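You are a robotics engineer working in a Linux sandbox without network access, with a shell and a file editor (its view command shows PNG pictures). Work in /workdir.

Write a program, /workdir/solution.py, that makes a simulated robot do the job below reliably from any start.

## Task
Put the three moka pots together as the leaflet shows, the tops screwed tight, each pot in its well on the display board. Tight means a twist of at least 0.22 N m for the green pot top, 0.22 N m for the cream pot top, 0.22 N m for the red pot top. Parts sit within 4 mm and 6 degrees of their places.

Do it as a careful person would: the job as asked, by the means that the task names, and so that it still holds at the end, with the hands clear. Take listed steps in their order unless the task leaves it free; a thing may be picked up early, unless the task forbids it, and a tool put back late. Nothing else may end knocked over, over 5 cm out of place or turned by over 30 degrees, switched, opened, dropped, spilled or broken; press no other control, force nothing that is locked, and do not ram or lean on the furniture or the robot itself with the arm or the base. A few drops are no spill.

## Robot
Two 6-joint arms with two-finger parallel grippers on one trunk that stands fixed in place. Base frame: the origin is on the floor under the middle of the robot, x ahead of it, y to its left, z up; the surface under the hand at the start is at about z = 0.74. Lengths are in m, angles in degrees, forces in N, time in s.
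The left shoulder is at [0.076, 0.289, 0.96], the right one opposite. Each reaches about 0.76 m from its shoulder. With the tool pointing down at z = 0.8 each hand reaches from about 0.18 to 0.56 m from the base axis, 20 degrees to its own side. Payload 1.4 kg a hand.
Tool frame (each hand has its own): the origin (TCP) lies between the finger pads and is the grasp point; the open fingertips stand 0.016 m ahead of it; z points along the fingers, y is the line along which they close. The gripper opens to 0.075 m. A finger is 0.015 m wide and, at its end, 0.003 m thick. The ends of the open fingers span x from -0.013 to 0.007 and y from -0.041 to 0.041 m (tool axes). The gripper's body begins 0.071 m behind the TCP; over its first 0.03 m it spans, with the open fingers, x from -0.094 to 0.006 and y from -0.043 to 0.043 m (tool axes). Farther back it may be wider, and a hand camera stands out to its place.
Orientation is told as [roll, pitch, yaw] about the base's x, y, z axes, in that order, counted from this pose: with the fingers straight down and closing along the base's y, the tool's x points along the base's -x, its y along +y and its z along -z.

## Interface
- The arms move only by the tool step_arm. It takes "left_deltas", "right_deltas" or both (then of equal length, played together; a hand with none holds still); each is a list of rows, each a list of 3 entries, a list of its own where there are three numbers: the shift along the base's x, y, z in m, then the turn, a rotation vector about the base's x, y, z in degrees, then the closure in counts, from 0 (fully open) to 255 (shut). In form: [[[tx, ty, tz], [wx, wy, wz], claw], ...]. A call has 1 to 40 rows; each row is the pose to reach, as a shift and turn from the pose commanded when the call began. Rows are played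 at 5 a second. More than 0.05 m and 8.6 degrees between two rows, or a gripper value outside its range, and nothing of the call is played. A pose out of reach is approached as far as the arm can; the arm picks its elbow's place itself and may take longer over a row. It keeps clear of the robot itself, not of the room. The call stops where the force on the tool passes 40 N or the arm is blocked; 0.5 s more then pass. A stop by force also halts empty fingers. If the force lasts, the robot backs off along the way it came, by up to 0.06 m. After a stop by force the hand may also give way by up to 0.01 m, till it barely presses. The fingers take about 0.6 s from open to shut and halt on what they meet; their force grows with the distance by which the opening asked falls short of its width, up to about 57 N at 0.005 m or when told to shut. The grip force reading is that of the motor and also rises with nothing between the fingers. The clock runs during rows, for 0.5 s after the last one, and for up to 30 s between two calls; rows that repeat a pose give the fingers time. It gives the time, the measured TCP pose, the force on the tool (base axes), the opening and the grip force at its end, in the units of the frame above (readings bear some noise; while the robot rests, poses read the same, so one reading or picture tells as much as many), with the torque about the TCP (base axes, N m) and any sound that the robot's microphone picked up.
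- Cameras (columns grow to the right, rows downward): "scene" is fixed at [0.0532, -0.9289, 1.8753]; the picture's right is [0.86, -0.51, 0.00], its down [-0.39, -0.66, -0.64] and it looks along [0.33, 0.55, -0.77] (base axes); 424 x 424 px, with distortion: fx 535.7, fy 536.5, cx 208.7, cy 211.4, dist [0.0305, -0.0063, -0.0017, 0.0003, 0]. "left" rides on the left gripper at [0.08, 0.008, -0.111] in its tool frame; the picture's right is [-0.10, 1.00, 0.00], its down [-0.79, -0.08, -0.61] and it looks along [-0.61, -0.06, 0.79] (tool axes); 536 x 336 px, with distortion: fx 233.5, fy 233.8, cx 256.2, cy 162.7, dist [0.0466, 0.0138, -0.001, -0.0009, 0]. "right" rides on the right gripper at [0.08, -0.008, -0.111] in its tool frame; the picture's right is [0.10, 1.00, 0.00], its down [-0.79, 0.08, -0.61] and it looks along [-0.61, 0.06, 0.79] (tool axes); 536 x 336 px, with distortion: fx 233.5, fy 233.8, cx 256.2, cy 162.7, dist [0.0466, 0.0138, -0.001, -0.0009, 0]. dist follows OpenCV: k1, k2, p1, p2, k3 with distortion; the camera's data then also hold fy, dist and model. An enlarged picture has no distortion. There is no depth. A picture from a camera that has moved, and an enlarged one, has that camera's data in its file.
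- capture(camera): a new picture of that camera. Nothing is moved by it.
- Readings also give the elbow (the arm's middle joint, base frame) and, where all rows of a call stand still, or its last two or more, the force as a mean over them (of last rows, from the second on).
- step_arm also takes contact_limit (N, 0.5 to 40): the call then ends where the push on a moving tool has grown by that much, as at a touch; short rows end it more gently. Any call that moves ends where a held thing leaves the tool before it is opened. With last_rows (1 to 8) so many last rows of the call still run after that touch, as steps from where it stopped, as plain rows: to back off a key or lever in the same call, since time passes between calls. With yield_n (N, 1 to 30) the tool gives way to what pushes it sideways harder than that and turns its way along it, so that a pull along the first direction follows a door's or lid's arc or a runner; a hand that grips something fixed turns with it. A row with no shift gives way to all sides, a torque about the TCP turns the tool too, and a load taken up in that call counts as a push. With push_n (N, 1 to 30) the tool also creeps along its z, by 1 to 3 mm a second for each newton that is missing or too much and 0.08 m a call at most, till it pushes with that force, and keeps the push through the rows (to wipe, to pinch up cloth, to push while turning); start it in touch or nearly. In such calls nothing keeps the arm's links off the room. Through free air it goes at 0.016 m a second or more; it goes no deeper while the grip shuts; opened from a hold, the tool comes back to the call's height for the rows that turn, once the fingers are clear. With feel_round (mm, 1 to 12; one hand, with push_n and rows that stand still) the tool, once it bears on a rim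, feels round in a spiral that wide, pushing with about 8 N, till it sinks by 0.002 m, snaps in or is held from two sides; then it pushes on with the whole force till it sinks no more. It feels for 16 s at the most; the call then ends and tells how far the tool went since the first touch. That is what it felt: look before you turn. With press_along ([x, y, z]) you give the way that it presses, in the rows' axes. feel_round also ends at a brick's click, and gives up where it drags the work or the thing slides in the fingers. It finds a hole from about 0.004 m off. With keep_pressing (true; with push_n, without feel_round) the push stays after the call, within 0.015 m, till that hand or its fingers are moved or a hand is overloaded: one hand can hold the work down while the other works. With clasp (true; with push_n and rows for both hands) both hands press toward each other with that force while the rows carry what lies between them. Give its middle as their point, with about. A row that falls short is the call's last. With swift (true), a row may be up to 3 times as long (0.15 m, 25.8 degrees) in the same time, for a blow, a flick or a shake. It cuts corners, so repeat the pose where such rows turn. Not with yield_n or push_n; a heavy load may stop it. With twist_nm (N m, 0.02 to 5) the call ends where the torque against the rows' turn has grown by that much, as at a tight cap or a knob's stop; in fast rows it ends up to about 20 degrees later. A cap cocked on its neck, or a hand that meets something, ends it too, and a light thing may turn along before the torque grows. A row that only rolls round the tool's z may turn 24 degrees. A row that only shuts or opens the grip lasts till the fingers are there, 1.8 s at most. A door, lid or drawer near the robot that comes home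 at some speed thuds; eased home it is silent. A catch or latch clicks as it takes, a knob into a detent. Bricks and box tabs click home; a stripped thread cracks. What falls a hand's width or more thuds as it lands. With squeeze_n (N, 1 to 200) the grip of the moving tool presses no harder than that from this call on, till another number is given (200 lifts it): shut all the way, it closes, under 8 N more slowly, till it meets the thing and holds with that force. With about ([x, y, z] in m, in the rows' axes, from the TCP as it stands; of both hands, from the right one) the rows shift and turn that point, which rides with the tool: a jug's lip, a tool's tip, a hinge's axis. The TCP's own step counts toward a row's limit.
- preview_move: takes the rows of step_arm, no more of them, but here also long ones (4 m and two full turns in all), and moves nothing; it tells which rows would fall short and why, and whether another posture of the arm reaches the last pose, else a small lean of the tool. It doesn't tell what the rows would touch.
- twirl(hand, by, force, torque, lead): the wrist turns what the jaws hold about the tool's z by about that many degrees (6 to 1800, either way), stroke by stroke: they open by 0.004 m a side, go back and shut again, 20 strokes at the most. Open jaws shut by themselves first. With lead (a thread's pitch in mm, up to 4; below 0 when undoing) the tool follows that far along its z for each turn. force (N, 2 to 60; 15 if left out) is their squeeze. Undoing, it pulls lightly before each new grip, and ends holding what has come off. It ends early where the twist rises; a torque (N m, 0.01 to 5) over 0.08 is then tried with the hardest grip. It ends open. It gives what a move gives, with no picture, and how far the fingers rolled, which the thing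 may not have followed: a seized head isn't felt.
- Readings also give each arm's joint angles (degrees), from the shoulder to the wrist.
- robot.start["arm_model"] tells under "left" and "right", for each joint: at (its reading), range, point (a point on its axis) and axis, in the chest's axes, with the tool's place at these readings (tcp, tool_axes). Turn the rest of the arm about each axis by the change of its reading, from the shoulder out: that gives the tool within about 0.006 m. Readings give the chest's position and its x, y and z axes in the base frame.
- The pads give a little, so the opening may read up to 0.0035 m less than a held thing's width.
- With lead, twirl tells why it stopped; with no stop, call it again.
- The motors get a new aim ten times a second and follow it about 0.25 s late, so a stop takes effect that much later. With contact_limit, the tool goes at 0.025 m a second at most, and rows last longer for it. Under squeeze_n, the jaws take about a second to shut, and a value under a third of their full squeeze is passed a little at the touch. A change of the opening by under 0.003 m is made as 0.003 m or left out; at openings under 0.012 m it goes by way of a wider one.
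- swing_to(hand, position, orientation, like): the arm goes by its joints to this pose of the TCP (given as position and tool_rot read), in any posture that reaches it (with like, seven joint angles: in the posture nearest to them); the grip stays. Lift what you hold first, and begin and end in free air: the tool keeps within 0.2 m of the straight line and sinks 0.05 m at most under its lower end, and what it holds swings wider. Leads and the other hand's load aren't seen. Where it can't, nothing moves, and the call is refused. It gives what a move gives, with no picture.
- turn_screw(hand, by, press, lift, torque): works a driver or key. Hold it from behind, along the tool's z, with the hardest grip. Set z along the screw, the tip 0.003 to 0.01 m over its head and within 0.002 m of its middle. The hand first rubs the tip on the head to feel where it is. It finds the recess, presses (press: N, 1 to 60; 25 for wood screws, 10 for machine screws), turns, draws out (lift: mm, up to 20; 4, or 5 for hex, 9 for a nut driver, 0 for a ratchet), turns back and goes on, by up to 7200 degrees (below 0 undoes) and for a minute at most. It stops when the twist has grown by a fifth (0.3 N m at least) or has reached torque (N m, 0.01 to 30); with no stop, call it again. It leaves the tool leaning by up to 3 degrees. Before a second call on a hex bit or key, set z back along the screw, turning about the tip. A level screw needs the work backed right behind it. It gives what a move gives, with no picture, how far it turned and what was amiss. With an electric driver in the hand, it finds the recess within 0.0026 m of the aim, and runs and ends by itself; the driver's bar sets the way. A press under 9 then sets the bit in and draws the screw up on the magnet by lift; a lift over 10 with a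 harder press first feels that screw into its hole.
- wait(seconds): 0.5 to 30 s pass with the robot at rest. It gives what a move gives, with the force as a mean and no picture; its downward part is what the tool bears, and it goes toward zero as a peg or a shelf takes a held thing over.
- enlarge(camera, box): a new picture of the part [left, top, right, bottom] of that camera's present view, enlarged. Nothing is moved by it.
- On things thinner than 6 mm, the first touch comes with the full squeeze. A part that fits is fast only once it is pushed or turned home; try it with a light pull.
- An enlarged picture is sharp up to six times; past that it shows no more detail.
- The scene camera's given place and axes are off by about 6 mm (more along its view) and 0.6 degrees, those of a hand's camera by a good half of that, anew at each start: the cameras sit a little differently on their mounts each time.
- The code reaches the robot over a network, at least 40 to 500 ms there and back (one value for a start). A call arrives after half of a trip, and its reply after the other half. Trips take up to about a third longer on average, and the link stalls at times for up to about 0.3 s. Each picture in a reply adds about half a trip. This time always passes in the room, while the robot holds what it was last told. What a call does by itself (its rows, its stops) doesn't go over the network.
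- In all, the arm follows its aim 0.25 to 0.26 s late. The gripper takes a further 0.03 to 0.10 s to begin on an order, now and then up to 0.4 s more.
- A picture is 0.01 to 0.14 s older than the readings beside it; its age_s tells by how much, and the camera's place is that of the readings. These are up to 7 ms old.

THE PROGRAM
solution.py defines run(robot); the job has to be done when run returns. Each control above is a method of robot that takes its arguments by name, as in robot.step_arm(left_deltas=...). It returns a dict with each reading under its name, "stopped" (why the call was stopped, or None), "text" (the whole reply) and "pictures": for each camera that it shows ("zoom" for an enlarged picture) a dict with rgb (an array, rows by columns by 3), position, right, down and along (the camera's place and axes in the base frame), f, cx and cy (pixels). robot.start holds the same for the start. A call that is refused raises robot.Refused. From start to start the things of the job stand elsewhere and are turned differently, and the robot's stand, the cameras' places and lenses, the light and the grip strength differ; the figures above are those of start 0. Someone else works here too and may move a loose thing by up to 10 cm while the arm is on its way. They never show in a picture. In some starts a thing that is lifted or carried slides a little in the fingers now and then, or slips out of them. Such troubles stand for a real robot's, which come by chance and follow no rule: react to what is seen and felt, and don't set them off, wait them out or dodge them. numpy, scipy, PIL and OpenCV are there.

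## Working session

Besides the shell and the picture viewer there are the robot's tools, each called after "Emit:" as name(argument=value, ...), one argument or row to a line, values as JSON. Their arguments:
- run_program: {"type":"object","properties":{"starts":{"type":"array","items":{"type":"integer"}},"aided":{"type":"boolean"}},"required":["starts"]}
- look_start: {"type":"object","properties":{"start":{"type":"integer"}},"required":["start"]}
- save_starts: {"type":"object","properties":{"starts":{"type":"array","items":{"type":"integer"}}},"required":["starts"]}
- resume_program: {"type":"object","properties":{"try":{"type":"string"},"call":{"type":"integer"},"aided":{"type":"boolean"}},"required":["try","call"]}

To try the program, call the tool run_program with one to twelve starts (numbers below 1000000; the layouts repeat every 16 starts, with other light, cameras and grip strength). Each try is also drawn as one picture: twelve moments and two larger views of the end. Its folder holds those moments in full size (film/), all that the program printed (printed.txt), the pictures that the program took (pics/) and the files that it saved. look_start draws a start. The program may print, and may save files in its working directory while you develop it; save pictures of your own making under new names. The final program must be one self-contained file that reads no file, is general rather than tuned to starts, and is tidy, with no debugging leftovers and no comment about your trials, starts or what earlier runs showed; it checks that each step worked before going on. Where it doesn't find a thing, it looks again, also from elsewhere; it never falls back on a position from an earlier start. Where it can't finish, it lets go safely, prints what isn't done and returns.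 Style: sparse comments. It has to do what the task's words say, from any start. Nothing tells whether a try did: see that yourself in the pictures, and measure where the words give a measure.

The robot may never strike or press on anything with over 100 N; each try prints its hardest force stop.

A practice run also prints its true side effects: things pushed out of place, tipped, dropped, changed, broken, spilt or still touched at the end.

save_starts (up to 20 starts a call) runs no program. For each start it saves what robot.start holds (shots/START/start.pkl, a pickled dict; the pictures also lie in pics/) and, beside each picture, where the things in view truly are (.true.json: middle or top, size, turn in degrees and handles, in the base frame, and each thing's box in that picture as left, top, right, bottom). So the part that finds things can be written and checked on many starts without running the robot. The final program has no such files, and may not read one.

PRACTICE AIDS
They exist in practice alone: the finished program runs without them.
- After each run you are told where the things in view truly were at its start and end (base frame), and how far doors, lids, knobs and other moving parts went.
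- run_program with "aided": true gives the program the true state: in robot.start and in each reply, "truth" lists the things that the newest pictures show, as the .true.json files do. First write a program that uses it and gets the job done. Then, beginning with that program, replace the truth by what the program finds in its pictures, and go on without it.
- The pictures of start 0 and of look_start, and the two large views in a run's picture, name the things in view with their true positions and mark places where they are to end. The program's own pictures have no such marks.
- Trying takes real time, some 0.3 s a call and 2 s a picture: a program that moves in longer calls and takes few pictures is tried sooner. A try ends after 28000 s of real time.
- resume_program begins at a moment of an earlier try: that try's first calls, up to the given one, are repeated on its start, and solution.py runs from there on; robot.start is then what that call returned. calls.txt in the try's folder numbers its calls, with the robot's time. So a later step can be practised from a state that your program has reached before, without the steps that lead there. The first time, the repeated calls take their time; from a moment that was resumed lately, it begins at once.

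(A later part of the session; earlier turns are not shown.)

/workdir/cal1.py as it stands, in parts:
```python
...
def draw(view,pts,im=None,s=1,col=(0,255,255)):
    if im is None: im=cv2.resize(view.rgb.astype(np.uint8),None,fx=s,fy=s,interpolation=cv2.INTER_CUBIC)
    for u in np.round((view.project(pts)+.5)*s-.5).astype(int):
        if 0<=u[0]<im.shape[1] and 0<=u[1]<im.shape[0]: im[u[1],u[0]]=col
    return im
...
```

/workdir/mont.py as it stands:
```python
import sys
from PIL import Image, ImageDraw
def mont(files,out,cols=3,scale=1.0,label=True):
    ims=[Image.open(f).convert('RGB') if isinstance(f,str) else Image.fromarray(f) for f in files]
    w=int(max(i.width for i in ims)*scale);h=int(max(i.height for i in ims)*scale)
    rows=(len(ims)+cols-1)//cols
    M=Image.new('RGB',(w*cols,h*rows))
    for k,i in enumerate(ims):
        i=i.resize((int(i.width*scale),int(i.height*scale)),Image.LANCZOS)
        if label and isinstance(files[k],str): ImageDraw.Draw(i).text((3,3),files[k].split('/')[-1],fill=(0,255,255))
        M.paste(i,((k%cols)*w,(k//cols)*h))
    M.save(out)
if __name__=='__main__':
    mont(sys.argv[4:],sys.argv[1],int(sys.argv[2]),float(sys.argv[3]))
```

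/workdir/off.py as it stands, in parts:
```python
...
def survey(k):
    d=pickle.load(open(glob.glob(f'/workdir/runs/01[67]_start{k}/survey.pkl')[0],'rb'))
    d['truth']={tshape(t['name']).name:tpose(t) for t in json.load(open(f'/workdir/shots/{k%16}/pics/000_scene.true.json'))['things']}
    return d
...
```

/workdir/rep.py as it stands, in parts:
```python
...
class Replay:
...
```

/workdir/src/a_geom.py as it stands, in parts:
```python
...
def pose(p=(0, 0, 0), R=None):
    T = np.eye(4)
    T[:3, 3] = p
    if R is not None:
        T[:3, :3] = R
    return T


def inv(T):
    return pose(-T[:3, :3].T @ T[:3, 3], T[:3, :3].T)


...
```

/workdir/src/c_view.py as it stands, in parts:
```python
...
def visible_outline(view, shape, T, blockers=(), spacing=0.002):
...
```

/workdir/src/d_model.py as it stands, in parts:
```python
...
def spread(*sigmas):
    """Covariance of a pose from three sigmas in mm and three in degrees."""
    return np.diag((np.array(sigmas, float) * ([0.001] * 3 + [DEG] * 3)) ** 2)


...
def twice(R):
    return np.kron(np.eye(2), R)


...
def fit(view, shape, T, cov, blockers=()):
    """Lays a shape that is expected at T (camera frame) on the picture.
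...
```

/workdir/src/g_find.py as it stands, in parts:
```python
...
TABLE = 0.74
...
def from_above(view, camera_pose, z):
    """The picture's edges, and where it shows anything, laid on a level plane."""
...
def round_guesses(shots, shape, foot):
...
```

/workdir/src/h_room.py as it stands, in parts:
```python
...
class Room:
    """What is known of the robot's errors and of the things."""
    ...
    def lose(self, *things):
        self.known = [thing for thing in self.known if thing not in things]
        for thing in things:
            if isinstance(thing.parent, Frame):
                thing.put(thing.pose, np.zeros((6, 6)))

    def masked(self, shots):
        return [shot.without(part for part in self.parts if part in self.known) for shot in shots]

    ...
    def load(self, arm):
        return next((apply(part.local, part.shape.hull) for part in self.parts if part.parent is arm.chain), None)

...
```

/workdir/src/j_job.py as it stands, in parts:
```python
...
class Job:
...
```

View /workdir/tmp/a.png

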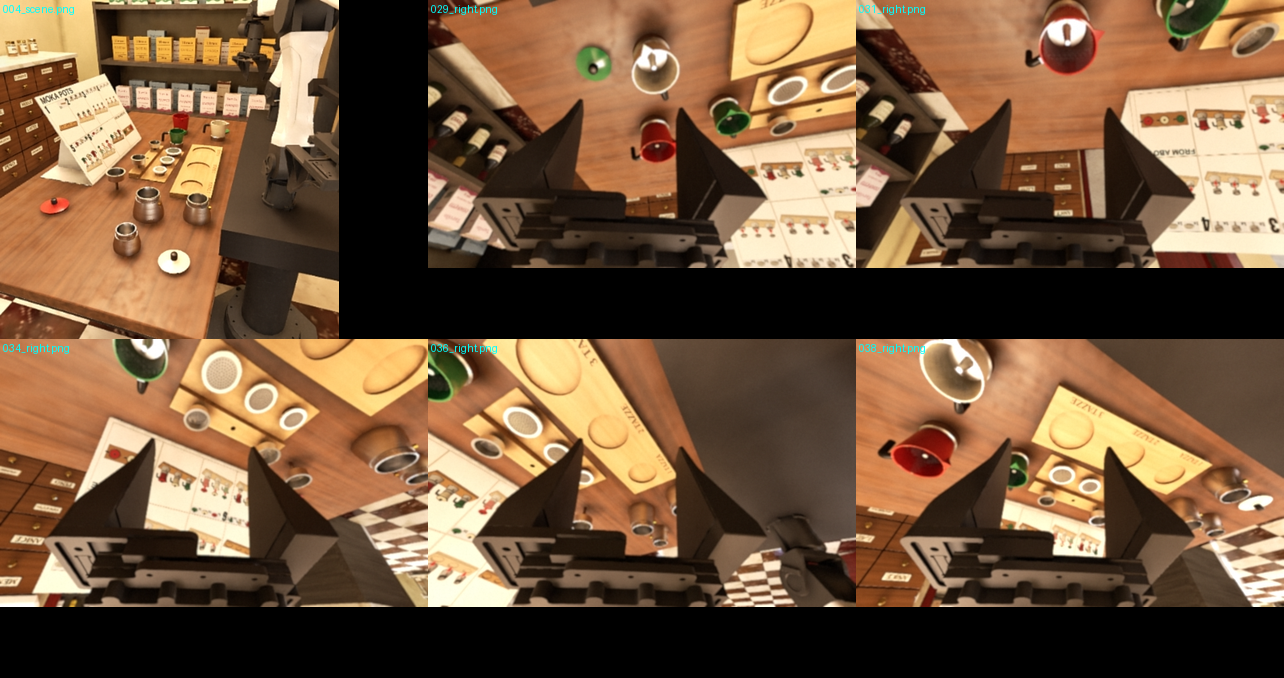

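```bash
cd /workdir && cat > t22.py <<'EOF'
import sys;sys.path.insert(0,'/workdir')
from rep import *
import off
R=Replay(sys.argv[1],10000);job=Job(R)
j0=off.judge
def J(shots,shape,T,others,slack):
    s=j0(shots,shape,T,others,slack)
    if shape.name==sys.argv[2]: print(len(shots),T[:3,3]*1e3,'%.2f'%s,['%d:%.2f'%(i,v) for i,v in enumerate(j0([x],shape,T,others,slack) for x in shots) if v])
    job.shots=shots
    return s
off.judge=J
idf=Room.identify;S=[]
def I(room,shots,wanted):
    print('identify');idf(room,shots,wanted);S.append(shots)
Room.identify=I
job.survey()
job.shots=S[-1]
R.rec=[]
pickle.dump(job,open('tmp/job.pkl','wb'))
EOF
python t22.py 031_start120 "green lid"; sed -n 1,178p src/b_shapes.py
```

```text
identify
1 [ 491.2 -385.6  740. ] 0.21 ['0:0.21']
1 [546.4 -56.8 740. ] 0.17 ['0:0.17']
1 [572.8  75.2 740. ] 0.20 ['0:0.20']
1 [271.6 161.6 740. ] 0.18 ['0:0.18']
identify
11 [ 280.  -443.2  740. ] 0.33 ['0:0.09', '6:0.53']
11 [266.8 419.6 740. ] 0.13 ['0:0.08', '1:0.10', '5:0.13', '10:0.09']
11 [ 427.6 -100.   740. ] 0.12 ['0:0.05', '3:0.02', '4:0.03', '6:0.12', '8:0.14', '9:0.13', '10:0.13']
11 [ 476.8 -368.8  740. ] 0.31 ['0:0.60', '3:0.03', '6:0.13', '7:0.06', '10:0.10']
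identify
11 [ 420.4 -108.4  740. ] 0.27 ['0:0.10', '3:0.19', '4:0.17', '6:0.17']
11 [422.8 -26.8 740. ] 0.18 ['0:0.10', '3:0.07', '6:0.06', '9:0.16', '10:0.13']
11 [620.8 326.  740. ] 0.37 ['0:0.37']
11 [ 440.8 -354.4  740. ] 0.27 ['6:0.19', '10:0.19']


# ---------------------------------------------------------------- the things of the job

SIZES = ("small", "medium", "large")
COLOURS = ("green", "cream", "red")
KINDS = ("boiler", "funnel", "plate", "top", "lid")


def circle(r, z, n):
    a = np.linspace(0, 2 * math.pi, n, endpoint=False)
    c, s = np.cos(a), np.sin(a)
    return np.stack([r * c, r * s, z + 0 * a], 1), np.stack([-s, c, 0 * a], 1)


def segment(a, b, n):
    a, b = np.asarray(a, float), np.asarray(b, float)
    return a + np.linspace(0.06, 0.94, n)[:, None] * (b - a), np.tile(unit(b - a), (n, 1))


def polygon(corners, spacing):
    return [(*segment(a, b, int(math.dist(a, b) / spacing)), 1) for a, b in zip(corners, corners[1:] + corners[:1])]


def joined(pieces):
    return (np.vstack([p[0] for p in pieces]), np.vstack([p[1] for p in pieces]),
            np.concatenate([np.full(len(p[0]), float(p[2])) for p in pieces]))


class Round:
    """A turned part, given in mm as (radius, height) above the middle of its foot."""

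    def __init__(self, kind, size):
        self.kind, self.size = kind, size
        self.name = f"{(COLOURS if kind in ('top', 'lid') else SIZES)[size]} {kind}"
        n = 23.5 + 3.5 * size
        paint = ("green", "plain", "red")[size]
        blocks, sides = [], []
        if kind == "boiler":
            h, b = 52 + 8 * size, 32 + 5 * size
            profile = [(0, 0), (b - 2, 0), (b, 2), (b - 0.3, 11), (n + 2.1, h - 13), (n, h - 12),
                       (n, h - 1), (n - 0.8, h), (n - 2.7, h), (n - 2.7, 3), (0, 3)]
            rings = [(n - 2.7, h, 1), (n - 0.8, h, 0.7), (n + 2.1, h - 13, 0.7), (b, 2, 0.3)]
            flanks, sides, patches = [2, 3, 5], [(3, 6)], {"plain": [(n - 1.7, h)]}
        elif kind == "funnel":
            h, cup = 44 + 8 * size, 28.2 + 5 * size
            profile = [(0, 0), (4.5, 0), (4.5, cup - 9), (n - 3.9, cup), (n - 3.9, h - 1.2),
                       (n - 1, h - 1.2), (n - 1, h), (n - 5.3, h), (n - 5.3, cup), (0, cup)]
            rings = [(n - 5.3, h, 1), (n - 1, h, 1), (n - 3.9, cup, 0.5), (n - 5.3, cup, 0.3)]
            flanks, sides, patches = [1, 2, 3], [(1, 3), (3, 5)], {"plain": [(n - 3, h)]}
        elif kind == "plate":
            h = 7.5
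            profile = [(0, 0), (n - 8, 0), (n - 7, 2.6), (n - 0.9, 2.6), (n - 0.9, 6.6), (n - 1.8, h), (0, h)]
            rings = [(n - 7.2, h, 0.6), (n - 0.9, 6.6, 1), (n - 0.9, 2.6, 0.8)]
            flanks, patches = [], {"plain": [(n - 4, h)]}
        elif kind == "top":
            h = 66 + 8 * size
            profile = [(0, 16), (n + 1.2, 16), (n + 1.2, 0), (n + 3.5, 0), (n + 3.5, 18.2), (n + 0.2, 20.3),
                       (n + 7, h), (n + 4.4, h), (n - 1.6, 18.3), (6, 18.3), (3.5, h - 17.6), (0, h - 17.6)]
            rings = [(n + 4.4, h, 1), (n + 7, h, 1), (3.5, h - 17.6, 1), (n + 3.5, 18.2, 0.7),
                     (n + 0.2, 20.3, 0.6), (n + 3.5, 0, 0.3), (n - 1.6, 18.3, 0.5)]
            flanks, patches = [5], {paint: [(n + 3, h - 8), (n, h - 32), (n + 6.5, h - 8), (n + 4, h - 32)]}
            blocks = [(-n - 7, 11, h), (n + 26, 15, h)]
            bends = np.array([(n + 12, 0, h - 10), (n + 25, 0, h - 9.5), (n + 32, 0, h - 18), (n + 34, 0, h - 40)])
            self.handle = joined([(*segment(a / 1000, b / 1000, 6), 1) for a, b in zip(bends, bends[1:])])[:2]
        else:
            h = 29
            profile = [(0, 0), (n + 2, 0), (n + 3, 5), (n + 7, 5), (n + 7, 7), (8, 14), (8, 24),
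                       (7, 27), (4, 28.6), (0, h)]
            rings = [(n + 7, 7, 1), (8, 14, 0.7)]
            flanks, patches = [5], {paint: [(n, 10)], "black": [(7.5, 26)]}
        self.height = h / 1000
        self.profile = np.array(profile) / 1000
        self.radius = self.profile[:, 0].max()
        self.neck = n / 1000
        self.rings = [(r / 1000, z / 1000, w) for r, z, w in rings]
        self.flanks = flanks
        self.patches = [(np.vstack([circle(r, z, 40)[0] for r, z in at]) / 1000, colour)
                        for colour, at in patches.items()]
        self.leans = [math.atan2(*(self.profile[j] - self.profile[i])[::-1]) for i, j in sides]
        self.mark = np.array([0, 0, self.rings[0][1]])
        self.blocks = [(0, self.radius, self.height), *np.divide(blocks, 1000)]
        self.foot = circle(self.neck, 0, 8)[0]
        self.skin = np.vstack([circle(r, z, 16)[0] for r, z in self.profile])
        self.hull = np.vstack([circle(r, 0, 10)[0] + (x, 0, 0) for x, r, _ in self.blocks] + [(0, 0, 0)])

    def rest(self, lean):
        """Its pose on a level surface, leaning toward x, with its middle over the origin."""
        lowest = (self.profile @ (abs(math.sin(lean)), -math.cos(lean))).max()
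        return pose((-self.height / 2 * math.sin(lean), 0, lowest), rot_y(lean))

    def distance(self, pts):
        return np.min([np.maximum(np.hypot(pts[..., 0] - x, pts[..., 1]) - r, np.abs(pts[..., 2] - top / 2) - top / 2)
                       for x, r, top in self.blocks], 0)

    def hides(self, pts, eye):
        """Which of the points (own frame) the body hides from the eye."""
        d = eye - pts
        length = np.linalg.norm(d, axis=1, keepdims=True)
        d = d / length
        (r0, z0), (dr, dz) = self.profile[:-1].T, np.diff(self.profile, axis=0).T
        dz = np.where(dz == 0, 1e-5, dz)
        k = dr / dz
        u, v = r0 + k * (pts[:, 2:] - z0), k * d[:, 2:]
        a = (d[:, :2] ** 2).sum(1, keepdims=True) - v * v + 1e-12
        b = (pts[:, :2] * d[:, :2]).sum(1, keepdims=True) - u * v
        disc = b * b - a * ((pts[:, :2] ** 2).sum(1, keepdims=True) - u * u)
        hit = np.zeros(len(pts), bool)
        for sign in (-1, 1):
            t = (-b + sign * np.sqrt(np.abs(disc))) / a
            s = (pts[:, 2:] + t * d[:, 2:] - z0) / dz
            hit |= ((disc > 0) & (t > 0.0003) & (t < length) & (s >= 0) & (s <= 1)).any(1)
        return hit

    def outline(self, eye, spacing=0.002):
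        """Points, tangents and weights of the edges that are seen from the eye."""
        pieces = [(*circle(r, z, max(12, int(2 * math.pi * r / spacing))), w) for r, z, w in self.rings]
        for i in self.flanks:
            (r0, z0), (r1, z1) = self.profile[i], self.profile[i + 1]
            c = (r0 + (r1 - r0) / (z1 - z0) * (eye[2] - z0)) / max(norm(eye[:2]), 1e-6)
            for side in (-1, 1) if abs(c) < 0.95 else ():
                R = rot_z(math.atan2(eye[1], eye[0]) + side * math.acos(c))
                count = max(2, int((z1 - z0) * norm(eye[:2]) / norm(eye) / spacing))
                pieces.append((*segment(R @ (r0, 0, z0), R @ (r1, 0, z1), count), 0.4))
        pts, tangents, weights = joined(pieces)
        seen = ~self.hides(pts, eye)
        return pts[seen], tangents[seen], weights[seen]


class Board:
    kind, name, patches = "board", "display board", ()
    half = np.array([0.19, 0.06])
    height, floor, radius = 0.018, 0.012, 0.2
    wells = np.array([[-0.135, 0.005, 0], [-0.005, 0.005, 0], [0.13, 0.005, 0]])
    well_radii = (0.0333, 0.0383, 0.0433)
    mark, foot = np.array([0, 0, height]), CUBE * (*half, 0)

    def distance(self, pts):
        return np.maximum((np.abs(pts[..., :2]) - self.half).max(-1), pts[..., 2] - self.height)

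    def hides(self, pts, eye):
        d = eye - pts
        through = pts + d * ((self.height - pts[:, 2]) / d[:, 2])[:, None]
        open_air = (np.linalg.norm(through[:, None, :2] - self.wells[:, :2], axis=2) < self.well_radii).any(1)
        return (pts[:, 2] < self.height - 0.0003) & (np.abs(through[:, :2]) < self.half).all(1) & ~open_air

    def outline(self, eye, spacing=0.002):
        pieces = []
        for centre, r in zip(self.wells, self.well_radii):
            pts, tangents = circle(r, self.height, int(4 * r / spacing))
            pieces.append((pts + centre, tangents, 1))
        corners = [(*(self.half * s), self.height) for s in ((1, 1), (-1, 1), (-1, -1), (1, -1))]
        return joined(pieces + polygon(corners, 2 * spacing))


class Leaflet:
    """The slanted card; its origin is the middle of its lower edge."""

    kind, name, patches = "leaflet", "leaflet", ()
    half, lean, depth, height, radius = 0.21, 0.15, 0.193, 0.265, 0.25
    mark, foot = np.array([lean, 0, height]) / 2, (CUBE + (1, 0, 0)) * (lean / 2, half, 0)
    facing = unit((-height, 0, lean))

    def distance(self, pts):
        return np.max([pts @ self.facing, np.abs(pts[..., 1]) - self.half, pts[..., 2] - self.height], 0)

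    def corners(self, margin=0.0):
        ends = [self.mark + s * (norm(self.mark) + margin) * unit(self.mark) for s in (-1, -1, 1, 1)]
        return [end + (0, s * (self.half + margin), 0) for end, s in zip(ends, (-1, 1, 1, -1))]

    def hides(self, pts, eye):
        s = (pts @ self.facing) / ((pts - eye) @ self.facing)
        through = pts + s[:, None] * (eye - pts)
        return (s > 0) & (s < 1) & (np.abs(through[:, 1]) < self.half) & (through[:, 2] < self.height)

    def outline(self, eye, spacing=0.002):
        pts, tangents, weights = joined(polygon(self.corners(), 3 * spacing))
        return pts, tangents, 0.3 * weights
```

```bash
cd /workdir && cat src/c_view.py; cat > t21.py <<'EOF'
import sys;sys.path.insert(0,'/workdir')
from rep import *
job=pickle.load(open('tmp/job.pkl','rb'));P=job.planner;room=job.room
g=room.pots[0]['lid'];room.lose(g)
rest=room.masked(job.shots)
ims=[(s.view.rgb*(0.3+0.7*s.view.clear[...,None])).astype(np.uint8) for s in (rest[0],rest[6])]
os.remove('tmp/a.png');mont(ims,'tmp/a.png',2,1)
print([T[:3,3] for T in round_guesses(rest,g.shape,TABLE)])
print([T[:3,3] for T in round_guesses(rest[6:7],g.shape,TABLE)])
EOF
python t21.py
```

```text
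# ---------------------------------------------------------------- pictures

def sample(image, uv):
    flat = np.asarray(uv, np.float32).reshape(-1, 2)
    rows = -(-len(flat) // 1024)
    grid = np.resize(flat, (max(rows, 1), 1024, 2))
    out = cv2.remap(image, grid, None, cv2.INTER_LINEAR, borderMode=cv2.BORDER_REPLICATE)
    return out.reshape(-1, *image.shape[2:])[:len(flat)].reshape(*np.shape(uv)[:-1], *image.shape[2:])


def edge_field(image):
    """Edge strength, saturated, as a vector at twice the edge normal's angle."""
    a = b = 0
    for channel in range(3):
        tone = np.log(image[..., channel] + 40)
        gx, gy = cv2.Scharr(tone, -1, 1, 0, scale=1 / 32), cv2.Scharr(tone, -1, 0, 1, scale=1 / 32)
        a, b = a + gx * gx - gy * gy, b + 2 * gx * gy
    power = cv2.magnitude(a, b)
    level = 0.5 * power + cv2.GaussianBlur(power, (0, 0), 2) + 0.03 ** 2
    return cv2.merge([a / level, b / level])


class View:
    """A picture with its lens; all points are given in the camera's own frame."""

    def __init__(self, picture):
        self.rgb = np.asarray(picture["rgb"], np.uint8)
        self.size = np.array(self.rgb.shape[1::-1])
        self.focal = np.array([picture["f"], picture.get("fy", picture["f"])])
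        self.centre = np.array([picture["cx"], picture["cy"]]) - 0.5
        self.dist = np.asarray(picture.get("dist", np.zeros(5)), float)
        axes = np.array([picture["right"], picture["down"], picture["along"]]).T
        self.given = pose(picture["position"], Rotation.from_matrix(axes).as_matrix())
        self.smooth = cv2.GaussianBlur(self.rgb.astype(np.float32), (0, 0), 0.7)
        self.clear = np.ones(self.rgb.shape[:2], np.float32)
        self.clear[:3] = self.clear[-3:] = self.clear[:, :3] = self.clear[:, -3:] = 0
        self.fields = {}

    def project(self, pts):
        pts = np.asarray(pts)
        xy = np.clip(pts[..., :2] / np.maximum(pts[..., 2:], 1e-3), -3, 3)
        if self.dist.any():
            k1, k2, p1, p2, k3 = self.dist
            x, y = xy[..., 0], xy[..., 1]
            rr = np.minimum(x * x + y * y, 2.2)
            gain = 1 + rr * (k1 + rr * (k2 + rr * k3))
            xy = np.stack([x * gain + 2 * p1 * x * y + p2 * (rr + 2 * x * x),
                           y * gain + 2 * p2 * x * y + p1 * (rr + 2 * y * y)], -1)
        return xy * self.focal + self.centre

    def cover(self, solids):
        mask = np.zeros(self.clear.shape, np.uint8)
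        for corners in solids:
            cv2.fillConvexPoly(mask, cv2.convexHull(np.round(self.project(corners)).astype(np.int32)), 1)
        self.clear = self.clear * (1 - cv2.dilate(mask, np.ones((5, 5), np.uint8)))

    def trace(self, pts, tangents):
        """Pixels and unit normals of edge points."""
        uv = self.project(pts)
        t = self.project(pts + 1e-4 * tangents) - uv
        t /= np.linalg.norm(t, axis=-1, keepdims=True) + 1e-12
        return uv, t[..., ::-1] * (1, -1)

    def field(self, blur=0.0):
        if blur not in self.fields:
            self.fields[blur] = cv2.GaussianBlur(self.field(), (0, 0), blur) if blur else edge_field(self.smooth)
        return self.fields[blur]

    def support(self, uv, normals, blur=0.0):
        f = sample(self.field(blur), uv)
        nx, ny = normals[..., 0], normals[..., 1]
        return f[..., 0] * (nx * nx - ny * ny) + f[..., 1] * 2 * nx * ny

    def edges(self, uv, normals, reach):
        """Offset of the nearest clear edge along each normal, and its weight."""
        steps = np.arange(-math.ceil(reach) - 1.5, math.ceil(reach) + 1.6, 0.5)
        line = uv[:, None] + steps[:, None] * normals[:, None]
        along = (normals[:, ::-1] * (1, -1))[:, None]
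        colour = sum(sample(self.smooth, line + k * along) for k in (-1, 0, 1)) / 3
        slope = np.linalg.norm(colour[:, 3:] - colour[:, :-3], axis=2) / 1.5
        where = (steps[3:] + steps[:-3])[1:-1] / 2
        before, here, after = slope[:, :-2], slope[:, 1:-1], slope[:, 2:]
        peak = (here >= before) & (here > after)
        best = (peak * np.sqrt(here) * np.exp(-0.5 * (where / (0.7 * reach)) ** 2)).argmax(1)
        i = np.arange(len(uv))
        a, b, c = before[i, best], here[i, best], after[i, best]
        offset = where[best] + 0.25 * np.clip((c - a) / (2 * b - a - c + 1e-6), -1, 1)
        return offset, peak[i, best] * b * b / (b * b + 50)


def balanced(normals, weights):
    """Weights that sum to one and give each direction of edge about the same say."""
    bins = (np.arctan2(normals[:, 1], normals[:, 0]) % math.pi * 1.9).astype(int)
    weights = weights / (np.bincount(bins, weights)[bins] + 0.1 * weights.sum())
    return weights / weights.sum()


def shifted(T, x, pivot):
    """T moved by x: a shift, and a turn about the pivot, both in the frame that T lies in."""
    R = rot(x[3:])
    return pose(pivot + x[:3] - R @ pivot, R) @ T


def visible_outline(view, shape, T, blockers=(), spacing=0.002):
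    pts, tangents, weights = shape.outline(inv(T)[:3, 3], spacing)
    pts, tangents = apply(T, pts), tangents @ T[:3, :3].T
    seen = (sample(view.clear, view.project(pts)) > 0.99) & (pts[:, 2] > 0.02)
    for other, place in blockers:
        back = inv(place)
        seen &= ~other.hides(apply(back, pts), back[:3, 3])
    share = weights[seen].sum() / max(weights.sum(), 1e-9)
    return pts[seen], tangents[seen], weights[seen], share


def edge_slopes(view, pts, tangents, pivot):
    """Pixels and normals of edge points, and how they move along these with a motion about the pivot."""
    uv, normals = view.trace(pts, tangents)
    slope = np.stack([((view.project(pts + 1e-5 * e) - uv) * normals).sum(1) for e in np.eye(3)], 1) / 1e-5
    return uv, normals, np.hstack([slope, np.cross(pts - pivot, slope)])


def edge_equations(view, pts, tangents, weights, pivot, reach):
    """Normal equations for the small motion about the pivot that lays the points on edges."""
    uv, normals, J = edge_slopes(view, pts, tangents, pivot)
    offset, strength = view.edges(uv, normals, reach)
    w = weights * strength / (1 + (offset / (0.35 * reach)) ** 2) ** 2
    return J.T @ (J * w[:, None]), J.T @ (w * offset)
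[array([ 0.42, -0.11,  0.74]), array([ 0.42, -0.03,  0.74]), array([ 0.44, -0.35,  0.74]), array([0.62, 0.33, 0.74])]
[array([ 0.28, -0.44,  0.74]), array([ 0.42, -0.02,  0.74]), array([ 0.42, -0.1 ,  0.74]), array([ 0.44, -0.35,  0.74])]
```

View /workdir/tmp/a.png

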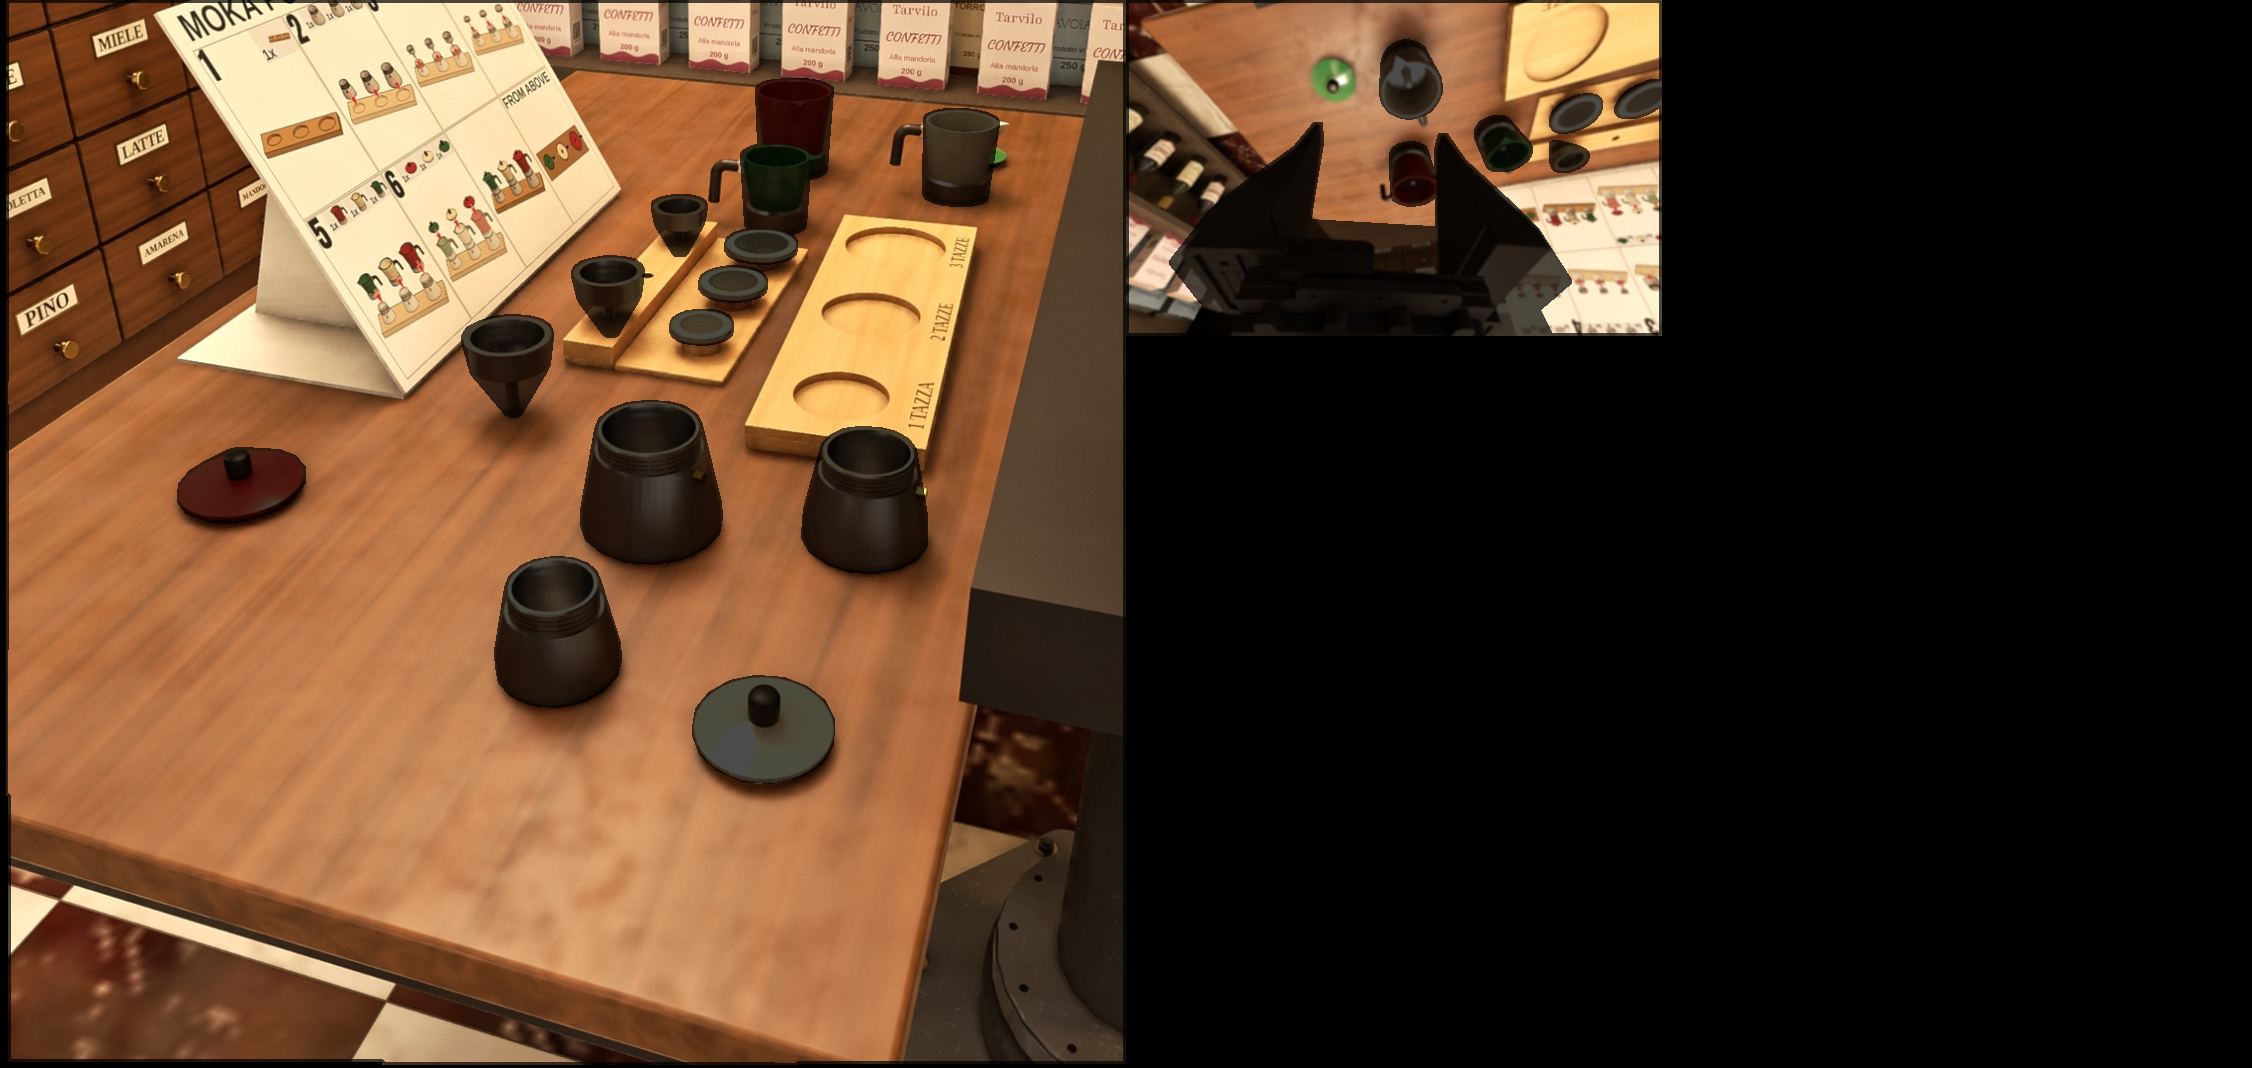

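```bash
cd /workdir && cat > t21.py <<'EOF'
import sys;sys.path.insert(0,'/workdir')
from rep import *
job=pickle.load(open('tmp/job.pkl','rb'));P=job.planner;room=job.room
g=room.pots[0]['lid'];print(g.at*1e3,room.pots[2]['lid'].at*1e3);room.lose(g)
rest=room.masked(job.shots)
T=pose((.6208,.326,TABLE));s=rest[0];back=inv(s.pose);M=twice(back[:3,:3])
r=fit(s.view,g.shape,back@T,M@spread(2,2,1,0,0,0)@M.T);print(r and r[2:5], s.view.focal, s.view.clear.dtype,np.unique(s.view.clear))
f,c=from_above(s.view,s.pose,.747)
im=(np.dstack([cv2.magnitude(f[...,0],f[...,1]),c*.5,c*.5])*255).clip(0,255).astype(np.uint8)
ims=[im]
if r: ims.append(draw(s.view,visible_outline(s.view,g.shape,r.pose)[0])[400:600,100:400])
os.remove('tmp/a.png');mont(ims,'tmp/a.png',2,1)
EOF
python t21.py
```

```text
[620.95 326.73 739.77] [635.91 314.55 740.09]
(0.6972165026775204, np.float64(0.34587995930824006), 34) [1315.62 1315.62] float32 [0. 1.]
```

View /workdir/tmp/a.png

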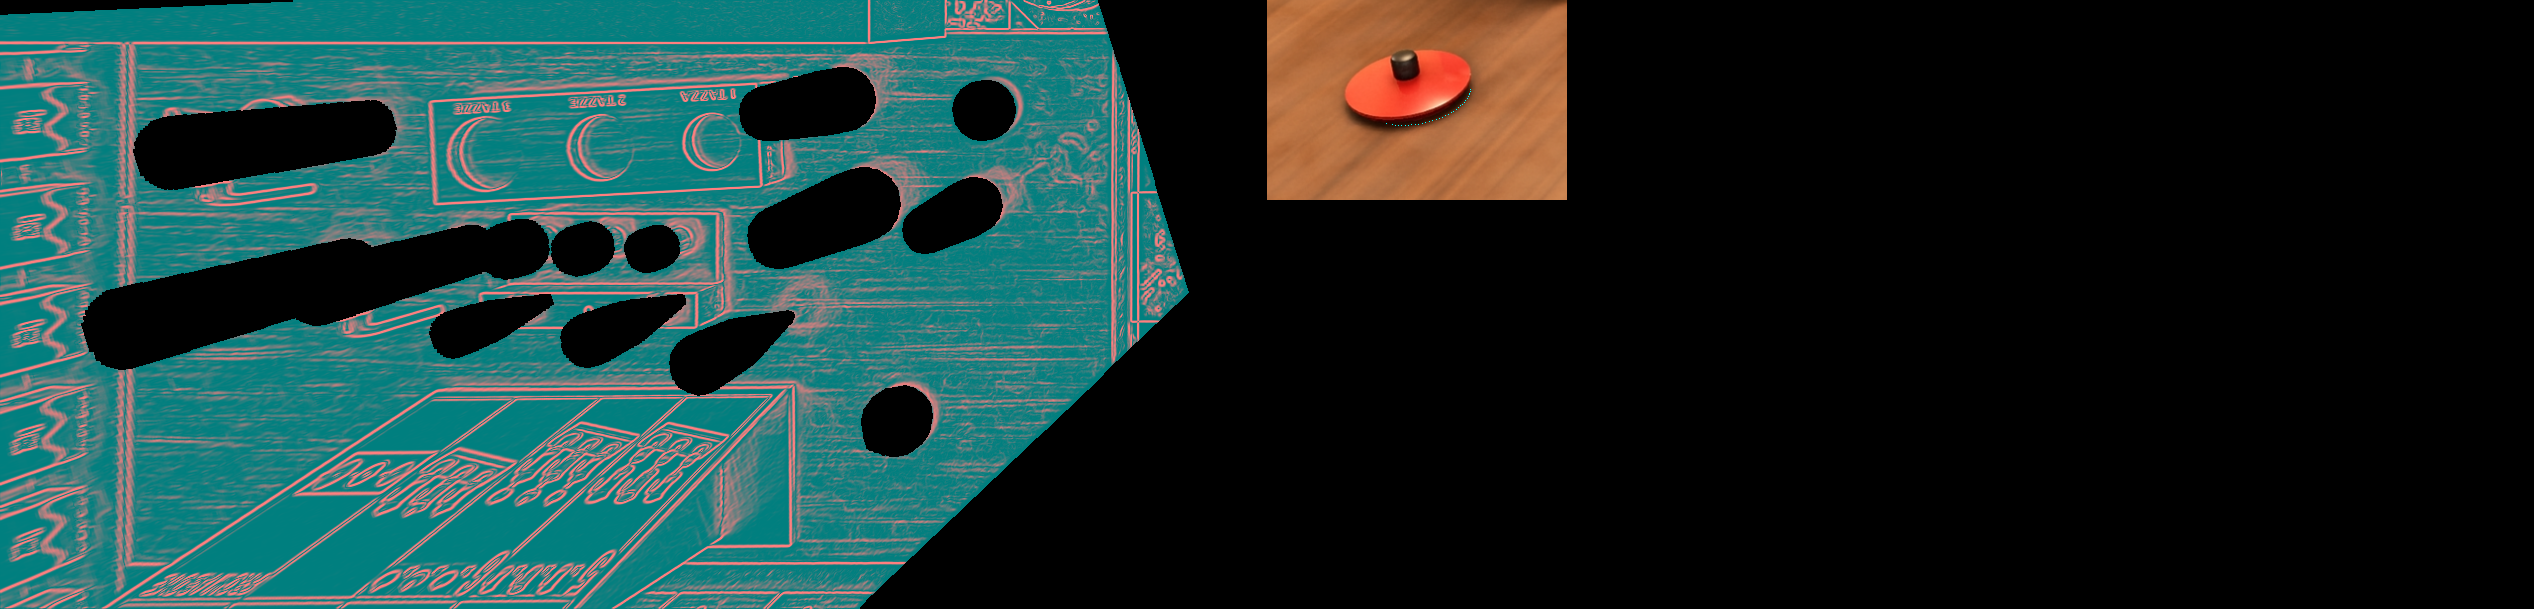

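```bash
cd /workdir && python - <<'EOF'
L=[l.split() for l in open('runs/030_start120/calls.txt') if l[0].isdigit()]
t0=0;s=''
for l in L:
    n=int(l[0]);t=float(l[1])
    if n>425 and n<590: s+='%d:%s%.1f '%(n,l[3][0],t-t0)+('\n' if l[3][0] in 'ec' else '')
    t0=t
print(s)
EOF
head -3 runs/030_start120/calls.txt; sed -n 239,266p runs/031_start120/log.txt | cut -c1-220; ls runs/030_start120/pics | grep png | tail -36 | tr '\n' ' '
```

```text
426:s1.0 427:s1.4 428:s6.1 429:e0.3 
430:s1.4 431:s5.8 432:s1.9 433:s1.8 434:s1.7 435:s1.7 436:s1.7 437:s1.6 438:s1.0 439:s1.2 440:s6.0 441:e0.4 
442:s1.4 443:s5.8 444:s1.8 445:s1.9 446:s1.7 447:s1.6 448:s1.7 449:s1.6 450:s1.0 451:s1.4 452:s6.1 453:e0.3 
454:s1.4 455:s6.2 456:s1.4 457:s1.5 458:s1.0 459:s1.4 460:s1.6 461:s1.8 462:c0.3 
463:s5.5 464:c0.3 
465:s1.8 466:s1.4 467:e0.3 
468:s2.5 469:s1.2 470:s5.8 471:s1.5 472:s1.8 473:s3.3 474:s1.0 475:c0.3 
476:s1.6 477:c0.3 
478:s1.5 479:s1.4 480:e0.3 
481:s1.8 482:s1.6 483:s1.2 484:s1.6 485:e0.3 
486:s1.8 487:s5.8 488:s3.0 489:c0.3 
490:s1.5 491:s1.5 492:e0.3 
493:s2.5 494:s1.2 495:s5.9 496:s1.8 497:s1.8 498:s1.6 499:s1.6 500:s1.7 501:s1.6 502:s1.0 503:s1.5 504:s6.0 505:e0.3 
506:s1.4 507:s5.8 508:s1.8 509:s1.9 510:s1.6 511:s1.6 512:s1.6 513:s1.6 514:s1.1 515:s1.4 516:s6.1 517:e0.3 
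518:s1.4 519:s1.1 520:s1.0 521:s1.8 522:s1.4 523:c0.3 
524:s1.7 525:s1.4 526:e0.3 
527:s2.3 528:s1.2 529:s5.8 530:s1.8 531:s1.8 532:s1.7 533:s1.6 534:s1.6 535:s1.7 536:s1.0 537:s1.4 538:s6.1 539:e0.3 
540:s1.3 541:s5.9 542:s1.8 543:s1.8 544:s1.7 545:s1.6 546:s1.7 547:s1.6 548:s1.0 549:s1.5 550:s6.0 551:e0.3 
552:s1.5 553:s5.8 554:s1.8 555:s1.9 556:s1.6 557:s1.6 558:s1.6 559:s1.7 560:s1.0 561:s1.4 562:s6.1 563:e0.3 
564:s1.4 565:s5.8 566:s1.9 567:s1.8 568:s1.7 569:s1.6 570:s1.7 571:s1.6 572:s1.1 573:s1.4 574:s6.1 575:e0.2 
576:s1.5 577:s5.8 578:s1.4 579:s1.1 580:s1.8 581:s1.6 582:s1.2 583:c0.4 
584:s3.2 585:s1.6 586:s2.7 587:s1.6 588:s4.3 589:c0.2 

1 4.3 s step_arm
2 7.6 s step_arm
3 7.9 s capture
#448 p107 t805 TURN green top
#452 p108 t816   see 0.63 0.92 green top [ 295.   113.3  799.8] tilt 0.2 yaw 43 
#455 p109 t819   see 0.73 0.86 green top [ 294.8  113.3  799.7] tilt 0.2 yaw 43 
#456 p109 t822   creep miss [-0.7 -0.6 -0.4] l lag [-0.7 -0.3  0.5] -0.2 F [ 0.6  0.6  2.2] Tz -0.06 gap 20.7
#457 p109 t823   creep miss [ 0.5 -0.5  0. ] l lag [-0.2 -0.7  0.4] -0.1 F [ 0.   0.2  2.2] Tz 0.01 gap 20.7
#458 p109 t829   hold 1.8 l lag [-1.1 -0.3  0.3] -0.2 F [ 3.  -1.5  4.9] Tz -0.05 gap 37.8
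#466 p109 t842  stroke 62 200 0.12 0.09/0.8/11 0.09/0.7/18 0.06/0.7/20 0.12/0.5/21 0.15/0.5/22 0.10/0.5/25 0.01/0.3/-4 -0.02/0.1/0 press 11 boiler yaw before None
#468 p110 t848   see 0.64 0.65 green top [ 293.9  113.5  798.8] tilt 0.1 yaw -157 
#470 p110 t855   hold 2.1 l lag [-0.3  0.2 -0.6] -0.0 F [-1.4  0.6  1.3] Tz -0.01 gap 38.1
#478 p110 t868  stroke 62 200 -0.02 0.07/0.6/25 0.07/1.0/22 0.08/1.0/23 0.10/0.7/24 0.10/0.4/23 0.08/0.7/24 0.04/0.6/-4 0.11/0.2/-2 press 11 boiler yaw before None
#480 p111 t874   see 0.67 0.67 green top [ 293.5  112.9  797.6] tilt 0.4 yaw 3 
#482 p111 t881   hold 2.8 l lag [-0.3 -0.3 -0.1] -0.3 F [-3.3  3.1 -0.7] Tz 0.01 gap 38.9
#490 p111 t894  stroke 62 200 0.07 0.08/0.7/25 0.11/0.9/23 0.11/0.8/24 0.09/0.3/26 0.11/0.3/23 0.09/0.2/24 0.02/0.2/-5 0.03/0.0/1 press 11 boiler yaw before None
#492 p112 t900   see 0.70 0.66 green top [ 293.7  113.2  795.4] tilt 0.2 yaw 163 
#494 p112 t908   hold 2.1 l lag [-0.2  0.4 -0. ] -0.2 F [-1.7  0.3 -0.6] Tz 0.02 gap 38.1
#502 p112 t920  stroke 62 200 0.21 0.12/0.7/25 0.09/0.8/23 0.09/1.0/23 0.13/0.8/23 0.27/1.8/25 0.39/2.1/26 0.06/0.6/-4 0.05/0.2/-2 press 11 boiler yaw before None
#504 p113 t926   see 0.66 0.65 green top [ 293.3  113.6  795. ] tilt 0.3 yaw -37 
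#506 p113 t934   hold 2.3 l lag [-0.4 -0.4 -0.7] -0.3 F [ 0.  0.  0.] Tz -0.01 gap 38.3
#514 p113 t947  stroke 62 200 0.37 0.37/2.7/24 0.42/2.6/23 0.39/2.5/23 0.34/2.5/25 0.48/2.2/25 0.35/2.1/26 0.15/1.0/-3 0.02/0.1/-1 press 10 boiler yaw before None
#516 p114 t953   see 0.60 0.66 green top [ 293.   113.8  794.8] tilt 0.4 yaw 123 
#518 p114 t960   hold 1.4 l lag [-0.1 -0.6 -0.5] -0.2 F [-1.8  2.2  0.3] Tz 0.03 gap 37.4
#526 p114 t973  stroke 62 200 0.35 0.40/2.9/24 0.36/2.7/24 0.42/2.6/24 0.36/2.3/23 0.42/2.2/25 0.43/1.8/26 0.10/0.4/-2 0.05/0.1/-1 press 10 boiler yaw before None
#528 p115 t979   see 0.66 0.66 green top [ 293.3  112.7  793.9] tilt 0.3 yaw -77 
#530 p115 t987   hold 2.5 l lag [ 0.2 -0.1  0.3] -0.2 F [-3.4  3.3 -0.5] Tz -0.01 gap 38.5
#533 p115 t991  stroke 62 12 0.34 0.35/1.8/24 0.09/0.8/2 0.01/0.1/0 press 10 boiler yaw before None
#536 p116 t993   see 0.60 0.94 green top [ 293.1  113.   794.6] tilt 0.2 yaw -88 
#536 p116 t993  seated green top [-0.1 -0.8  0.4] 0.2 base small boiler [ 293.6  113.2  752.2] tilt 0.2 yaw -57
#536 p116 t993 TROUBLE in taking no way was found to take the red lid
408_right.png 410_right.png 413_zoom.png 418_zoom.png 420_right.png 424_zoom.png 437_zoom.png 450_zoom.png 463_zoom.png 475_zoom.png 488_zoom.png 501_zoom.png 510_right.png 512_right.png 515_zoom.png 523_right.png 526_right.png 529_zoom.png 534_zoom.png 538_left.png 541_zoom.png 555_zoom.png 567_zoom.png 573_left.png 576_zoom.png 590_zoom.png 602_zoom.png 615_zoom.png 627_zoom.png 636_left.png 642_left.png 645_zoom.png 651_left.png 653_left.png 656_zoom.png 661_zoom.png 
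```

```bash
cd /workdir && rm tmp/a.png; python -c "
from mont import mont
mont(['runs/030_start120/pics/%s.png'%n for n in ('541_zoom','555_zoom','567_zoom','573_left','576_zoom','590_zoom')],'tmp/a.png',3,1)"; python - <<'EOF'
import json
for n in ('541_zoom','555_zoom','567_zoom','576_zoom','590_zoom','602_zoom'):
    d=json.load(open('/workdir/runs/030_start120/pics/%s.json'%n));print(n,d['position'],d['along'])
EOF
```

```text
541_zoom [0.2278, 0.0423, 1.0068] [0.4031, 0.4736, -0.783]
555_zoom [0.2286, 0.0422, 0.9744] [0.4028, 0.4804, -0.7791]
567_zoom [0.2271, 0.0443, 0.9733] [0.4066, 0.4759, -0.7799]
576_zoom [0.2273, 0.0429, 1.0031] [0.3966, 0.4824, -0.7809]
590_zoom [0.226, 0.0423, 0.972] [0.4022, 0.4781, -0.7808]
602_zoom [0.2248, 0.0432, 0.9709] [0.4017, 0.479, -0.7805]
```

View /workdir/tmp/a.png

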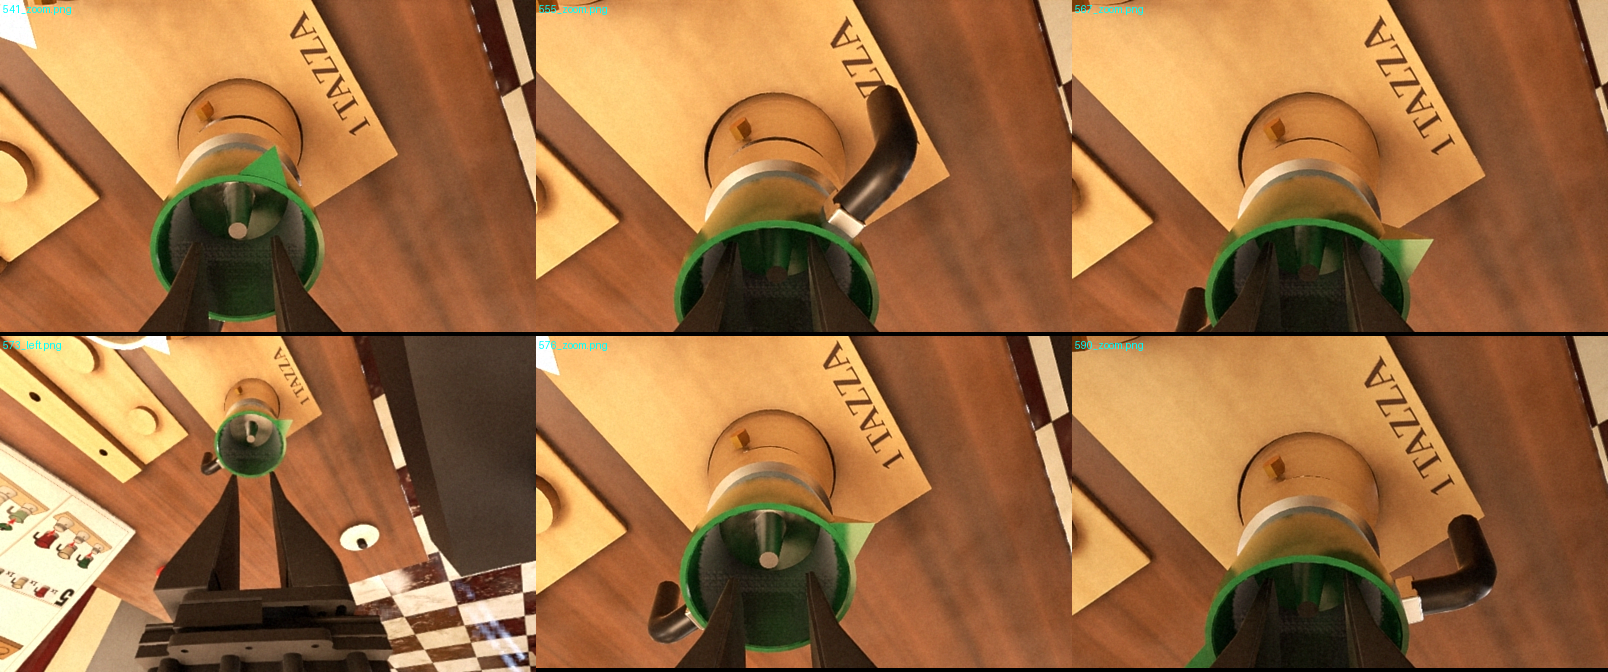

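```bash
cd /workdir && ls runs/016_start16 runs/017_start24; grep -l "setup(k\|survey(" t*.py; cat t7.py; echo ----; cat t13.py | head -30; nproc; free -g | head -2; ls runs/*/rec.pkl | wc -l; for d in runs/0[23]*; do n=$(ls $d/pics 2>/dev/null | wc -l); [ $n -gt 50 ] && echo -n "$d:$n "; done
```

```text
runs/016_start16:
calls.txt
film.png
printed.txt
solution.py
survey.pkl

runs/017_start24:
calls.txt
film.png
printed.txt
solution.py
survey.pkl
t13.py
t2.py
t22.py
t3.py
t4.py
t5.py
t6.py
t7.py
from off import *
class S(Shot):
    pose=None
for k in range(16,32):
    d,E,arms,shots,T=setup(k);P=pickle.load(open(f'tmp/sp{k}.pkl','rb'));out=[]
    ss=[]
    for s,p in zip(shots,P): x=S(s.view,s.camera);x.pose=p;ss.append(x)
    for n,t in T.items():
        if t.shape.kind=='top':
            t.put(d['truth'][n],spread(1,1,1,0,0,0));a,s=handle_turn(ss,t);b,s2=handle_turn(ss[:1],t);out.append('%4.0f %.2f (%4.0f %.2f)'%(a/DEG,s,b/DEG,s2))
    print(k,*out)
----
# survey scores in a replay: python t13.py RUN..
from rep import *
import off
G=Room.adopt.__globals__
def go(d):
    R=Replay(d,1e9);job=Job(R);room=job.room;tr={}
    for x in R.start['truth'] if not isinstance(R.start['truth'],dict) else R.start['truth']['things']: tr[tname(x['name'])]=x
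    for k,kw,r in R.rec[:33]:
        for x in r.get('truth') or (): tr[tname(x['name'])]=x
    rec=[];J=G['judge']
    def j(shots,shape,T,others,slack):
        s=J(shots,shape,T,others,slack)
        if len(shots)>1: rec.append((shape.name,T,s))
        return s
    G['judge']=j
    t0=time.time();job.survey();G['judge']=J;E=np.array([t.at-tpose(tr[t.shape.name])[:3,3] for t in room.known if t.shape.name in tr])*1e3;print(d,'%.0fs spread'%(time.time()-t0),np.abs(E-np.median(E,0)).max(0))
    out=[]
    for t in [room.board]+room.parts:
        n=t.shape.name
        if n not in tr: out.append((0,n+' no truth'));continue
        P=tpose(tr[n]);good=[s for m,T,s in rec if m==n and norm(T[:3,3]-P[:3,3])<.03];bad=[s for m,T,s in rec if m==n and norm(T[:3,3]-P[:3,3])>=.03]
        g,b=max(good,default=0),max(bad,default=0)
        out.append((g,'%s %.2f/%.2f%s'%(n,g,b,'' if t in room.known and norm(t.at-P[:3,3])<.03 else ' MISSED')))
    print(d,' | '.join(s for g,s in sorted(out) if g<.5 or 'MISS' in s or (g,s)==min(out)),flush=True)
    return job
if __name__=='__main__':
    for d in sys.argv[1:]: go(d)
2
               total        used        free      shared  buff/cache   available
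Mem:               3           0           3           0           0           3
52
runs/029_start102:182 runs/029_start103:204 runs/029_start104:176 runs/029_start105:188 runs/029_start106:194 runs/029_start107:220 runs/029_start108:228 runs/030_start112:306 runs/030_start118:310 runs/030_start119:298 runs/030_start120:264 runs/030_start121:286 runs/030_start122:292 runs/031_start120:250 runs/031_start123:290 runs/031_start124:286 
```

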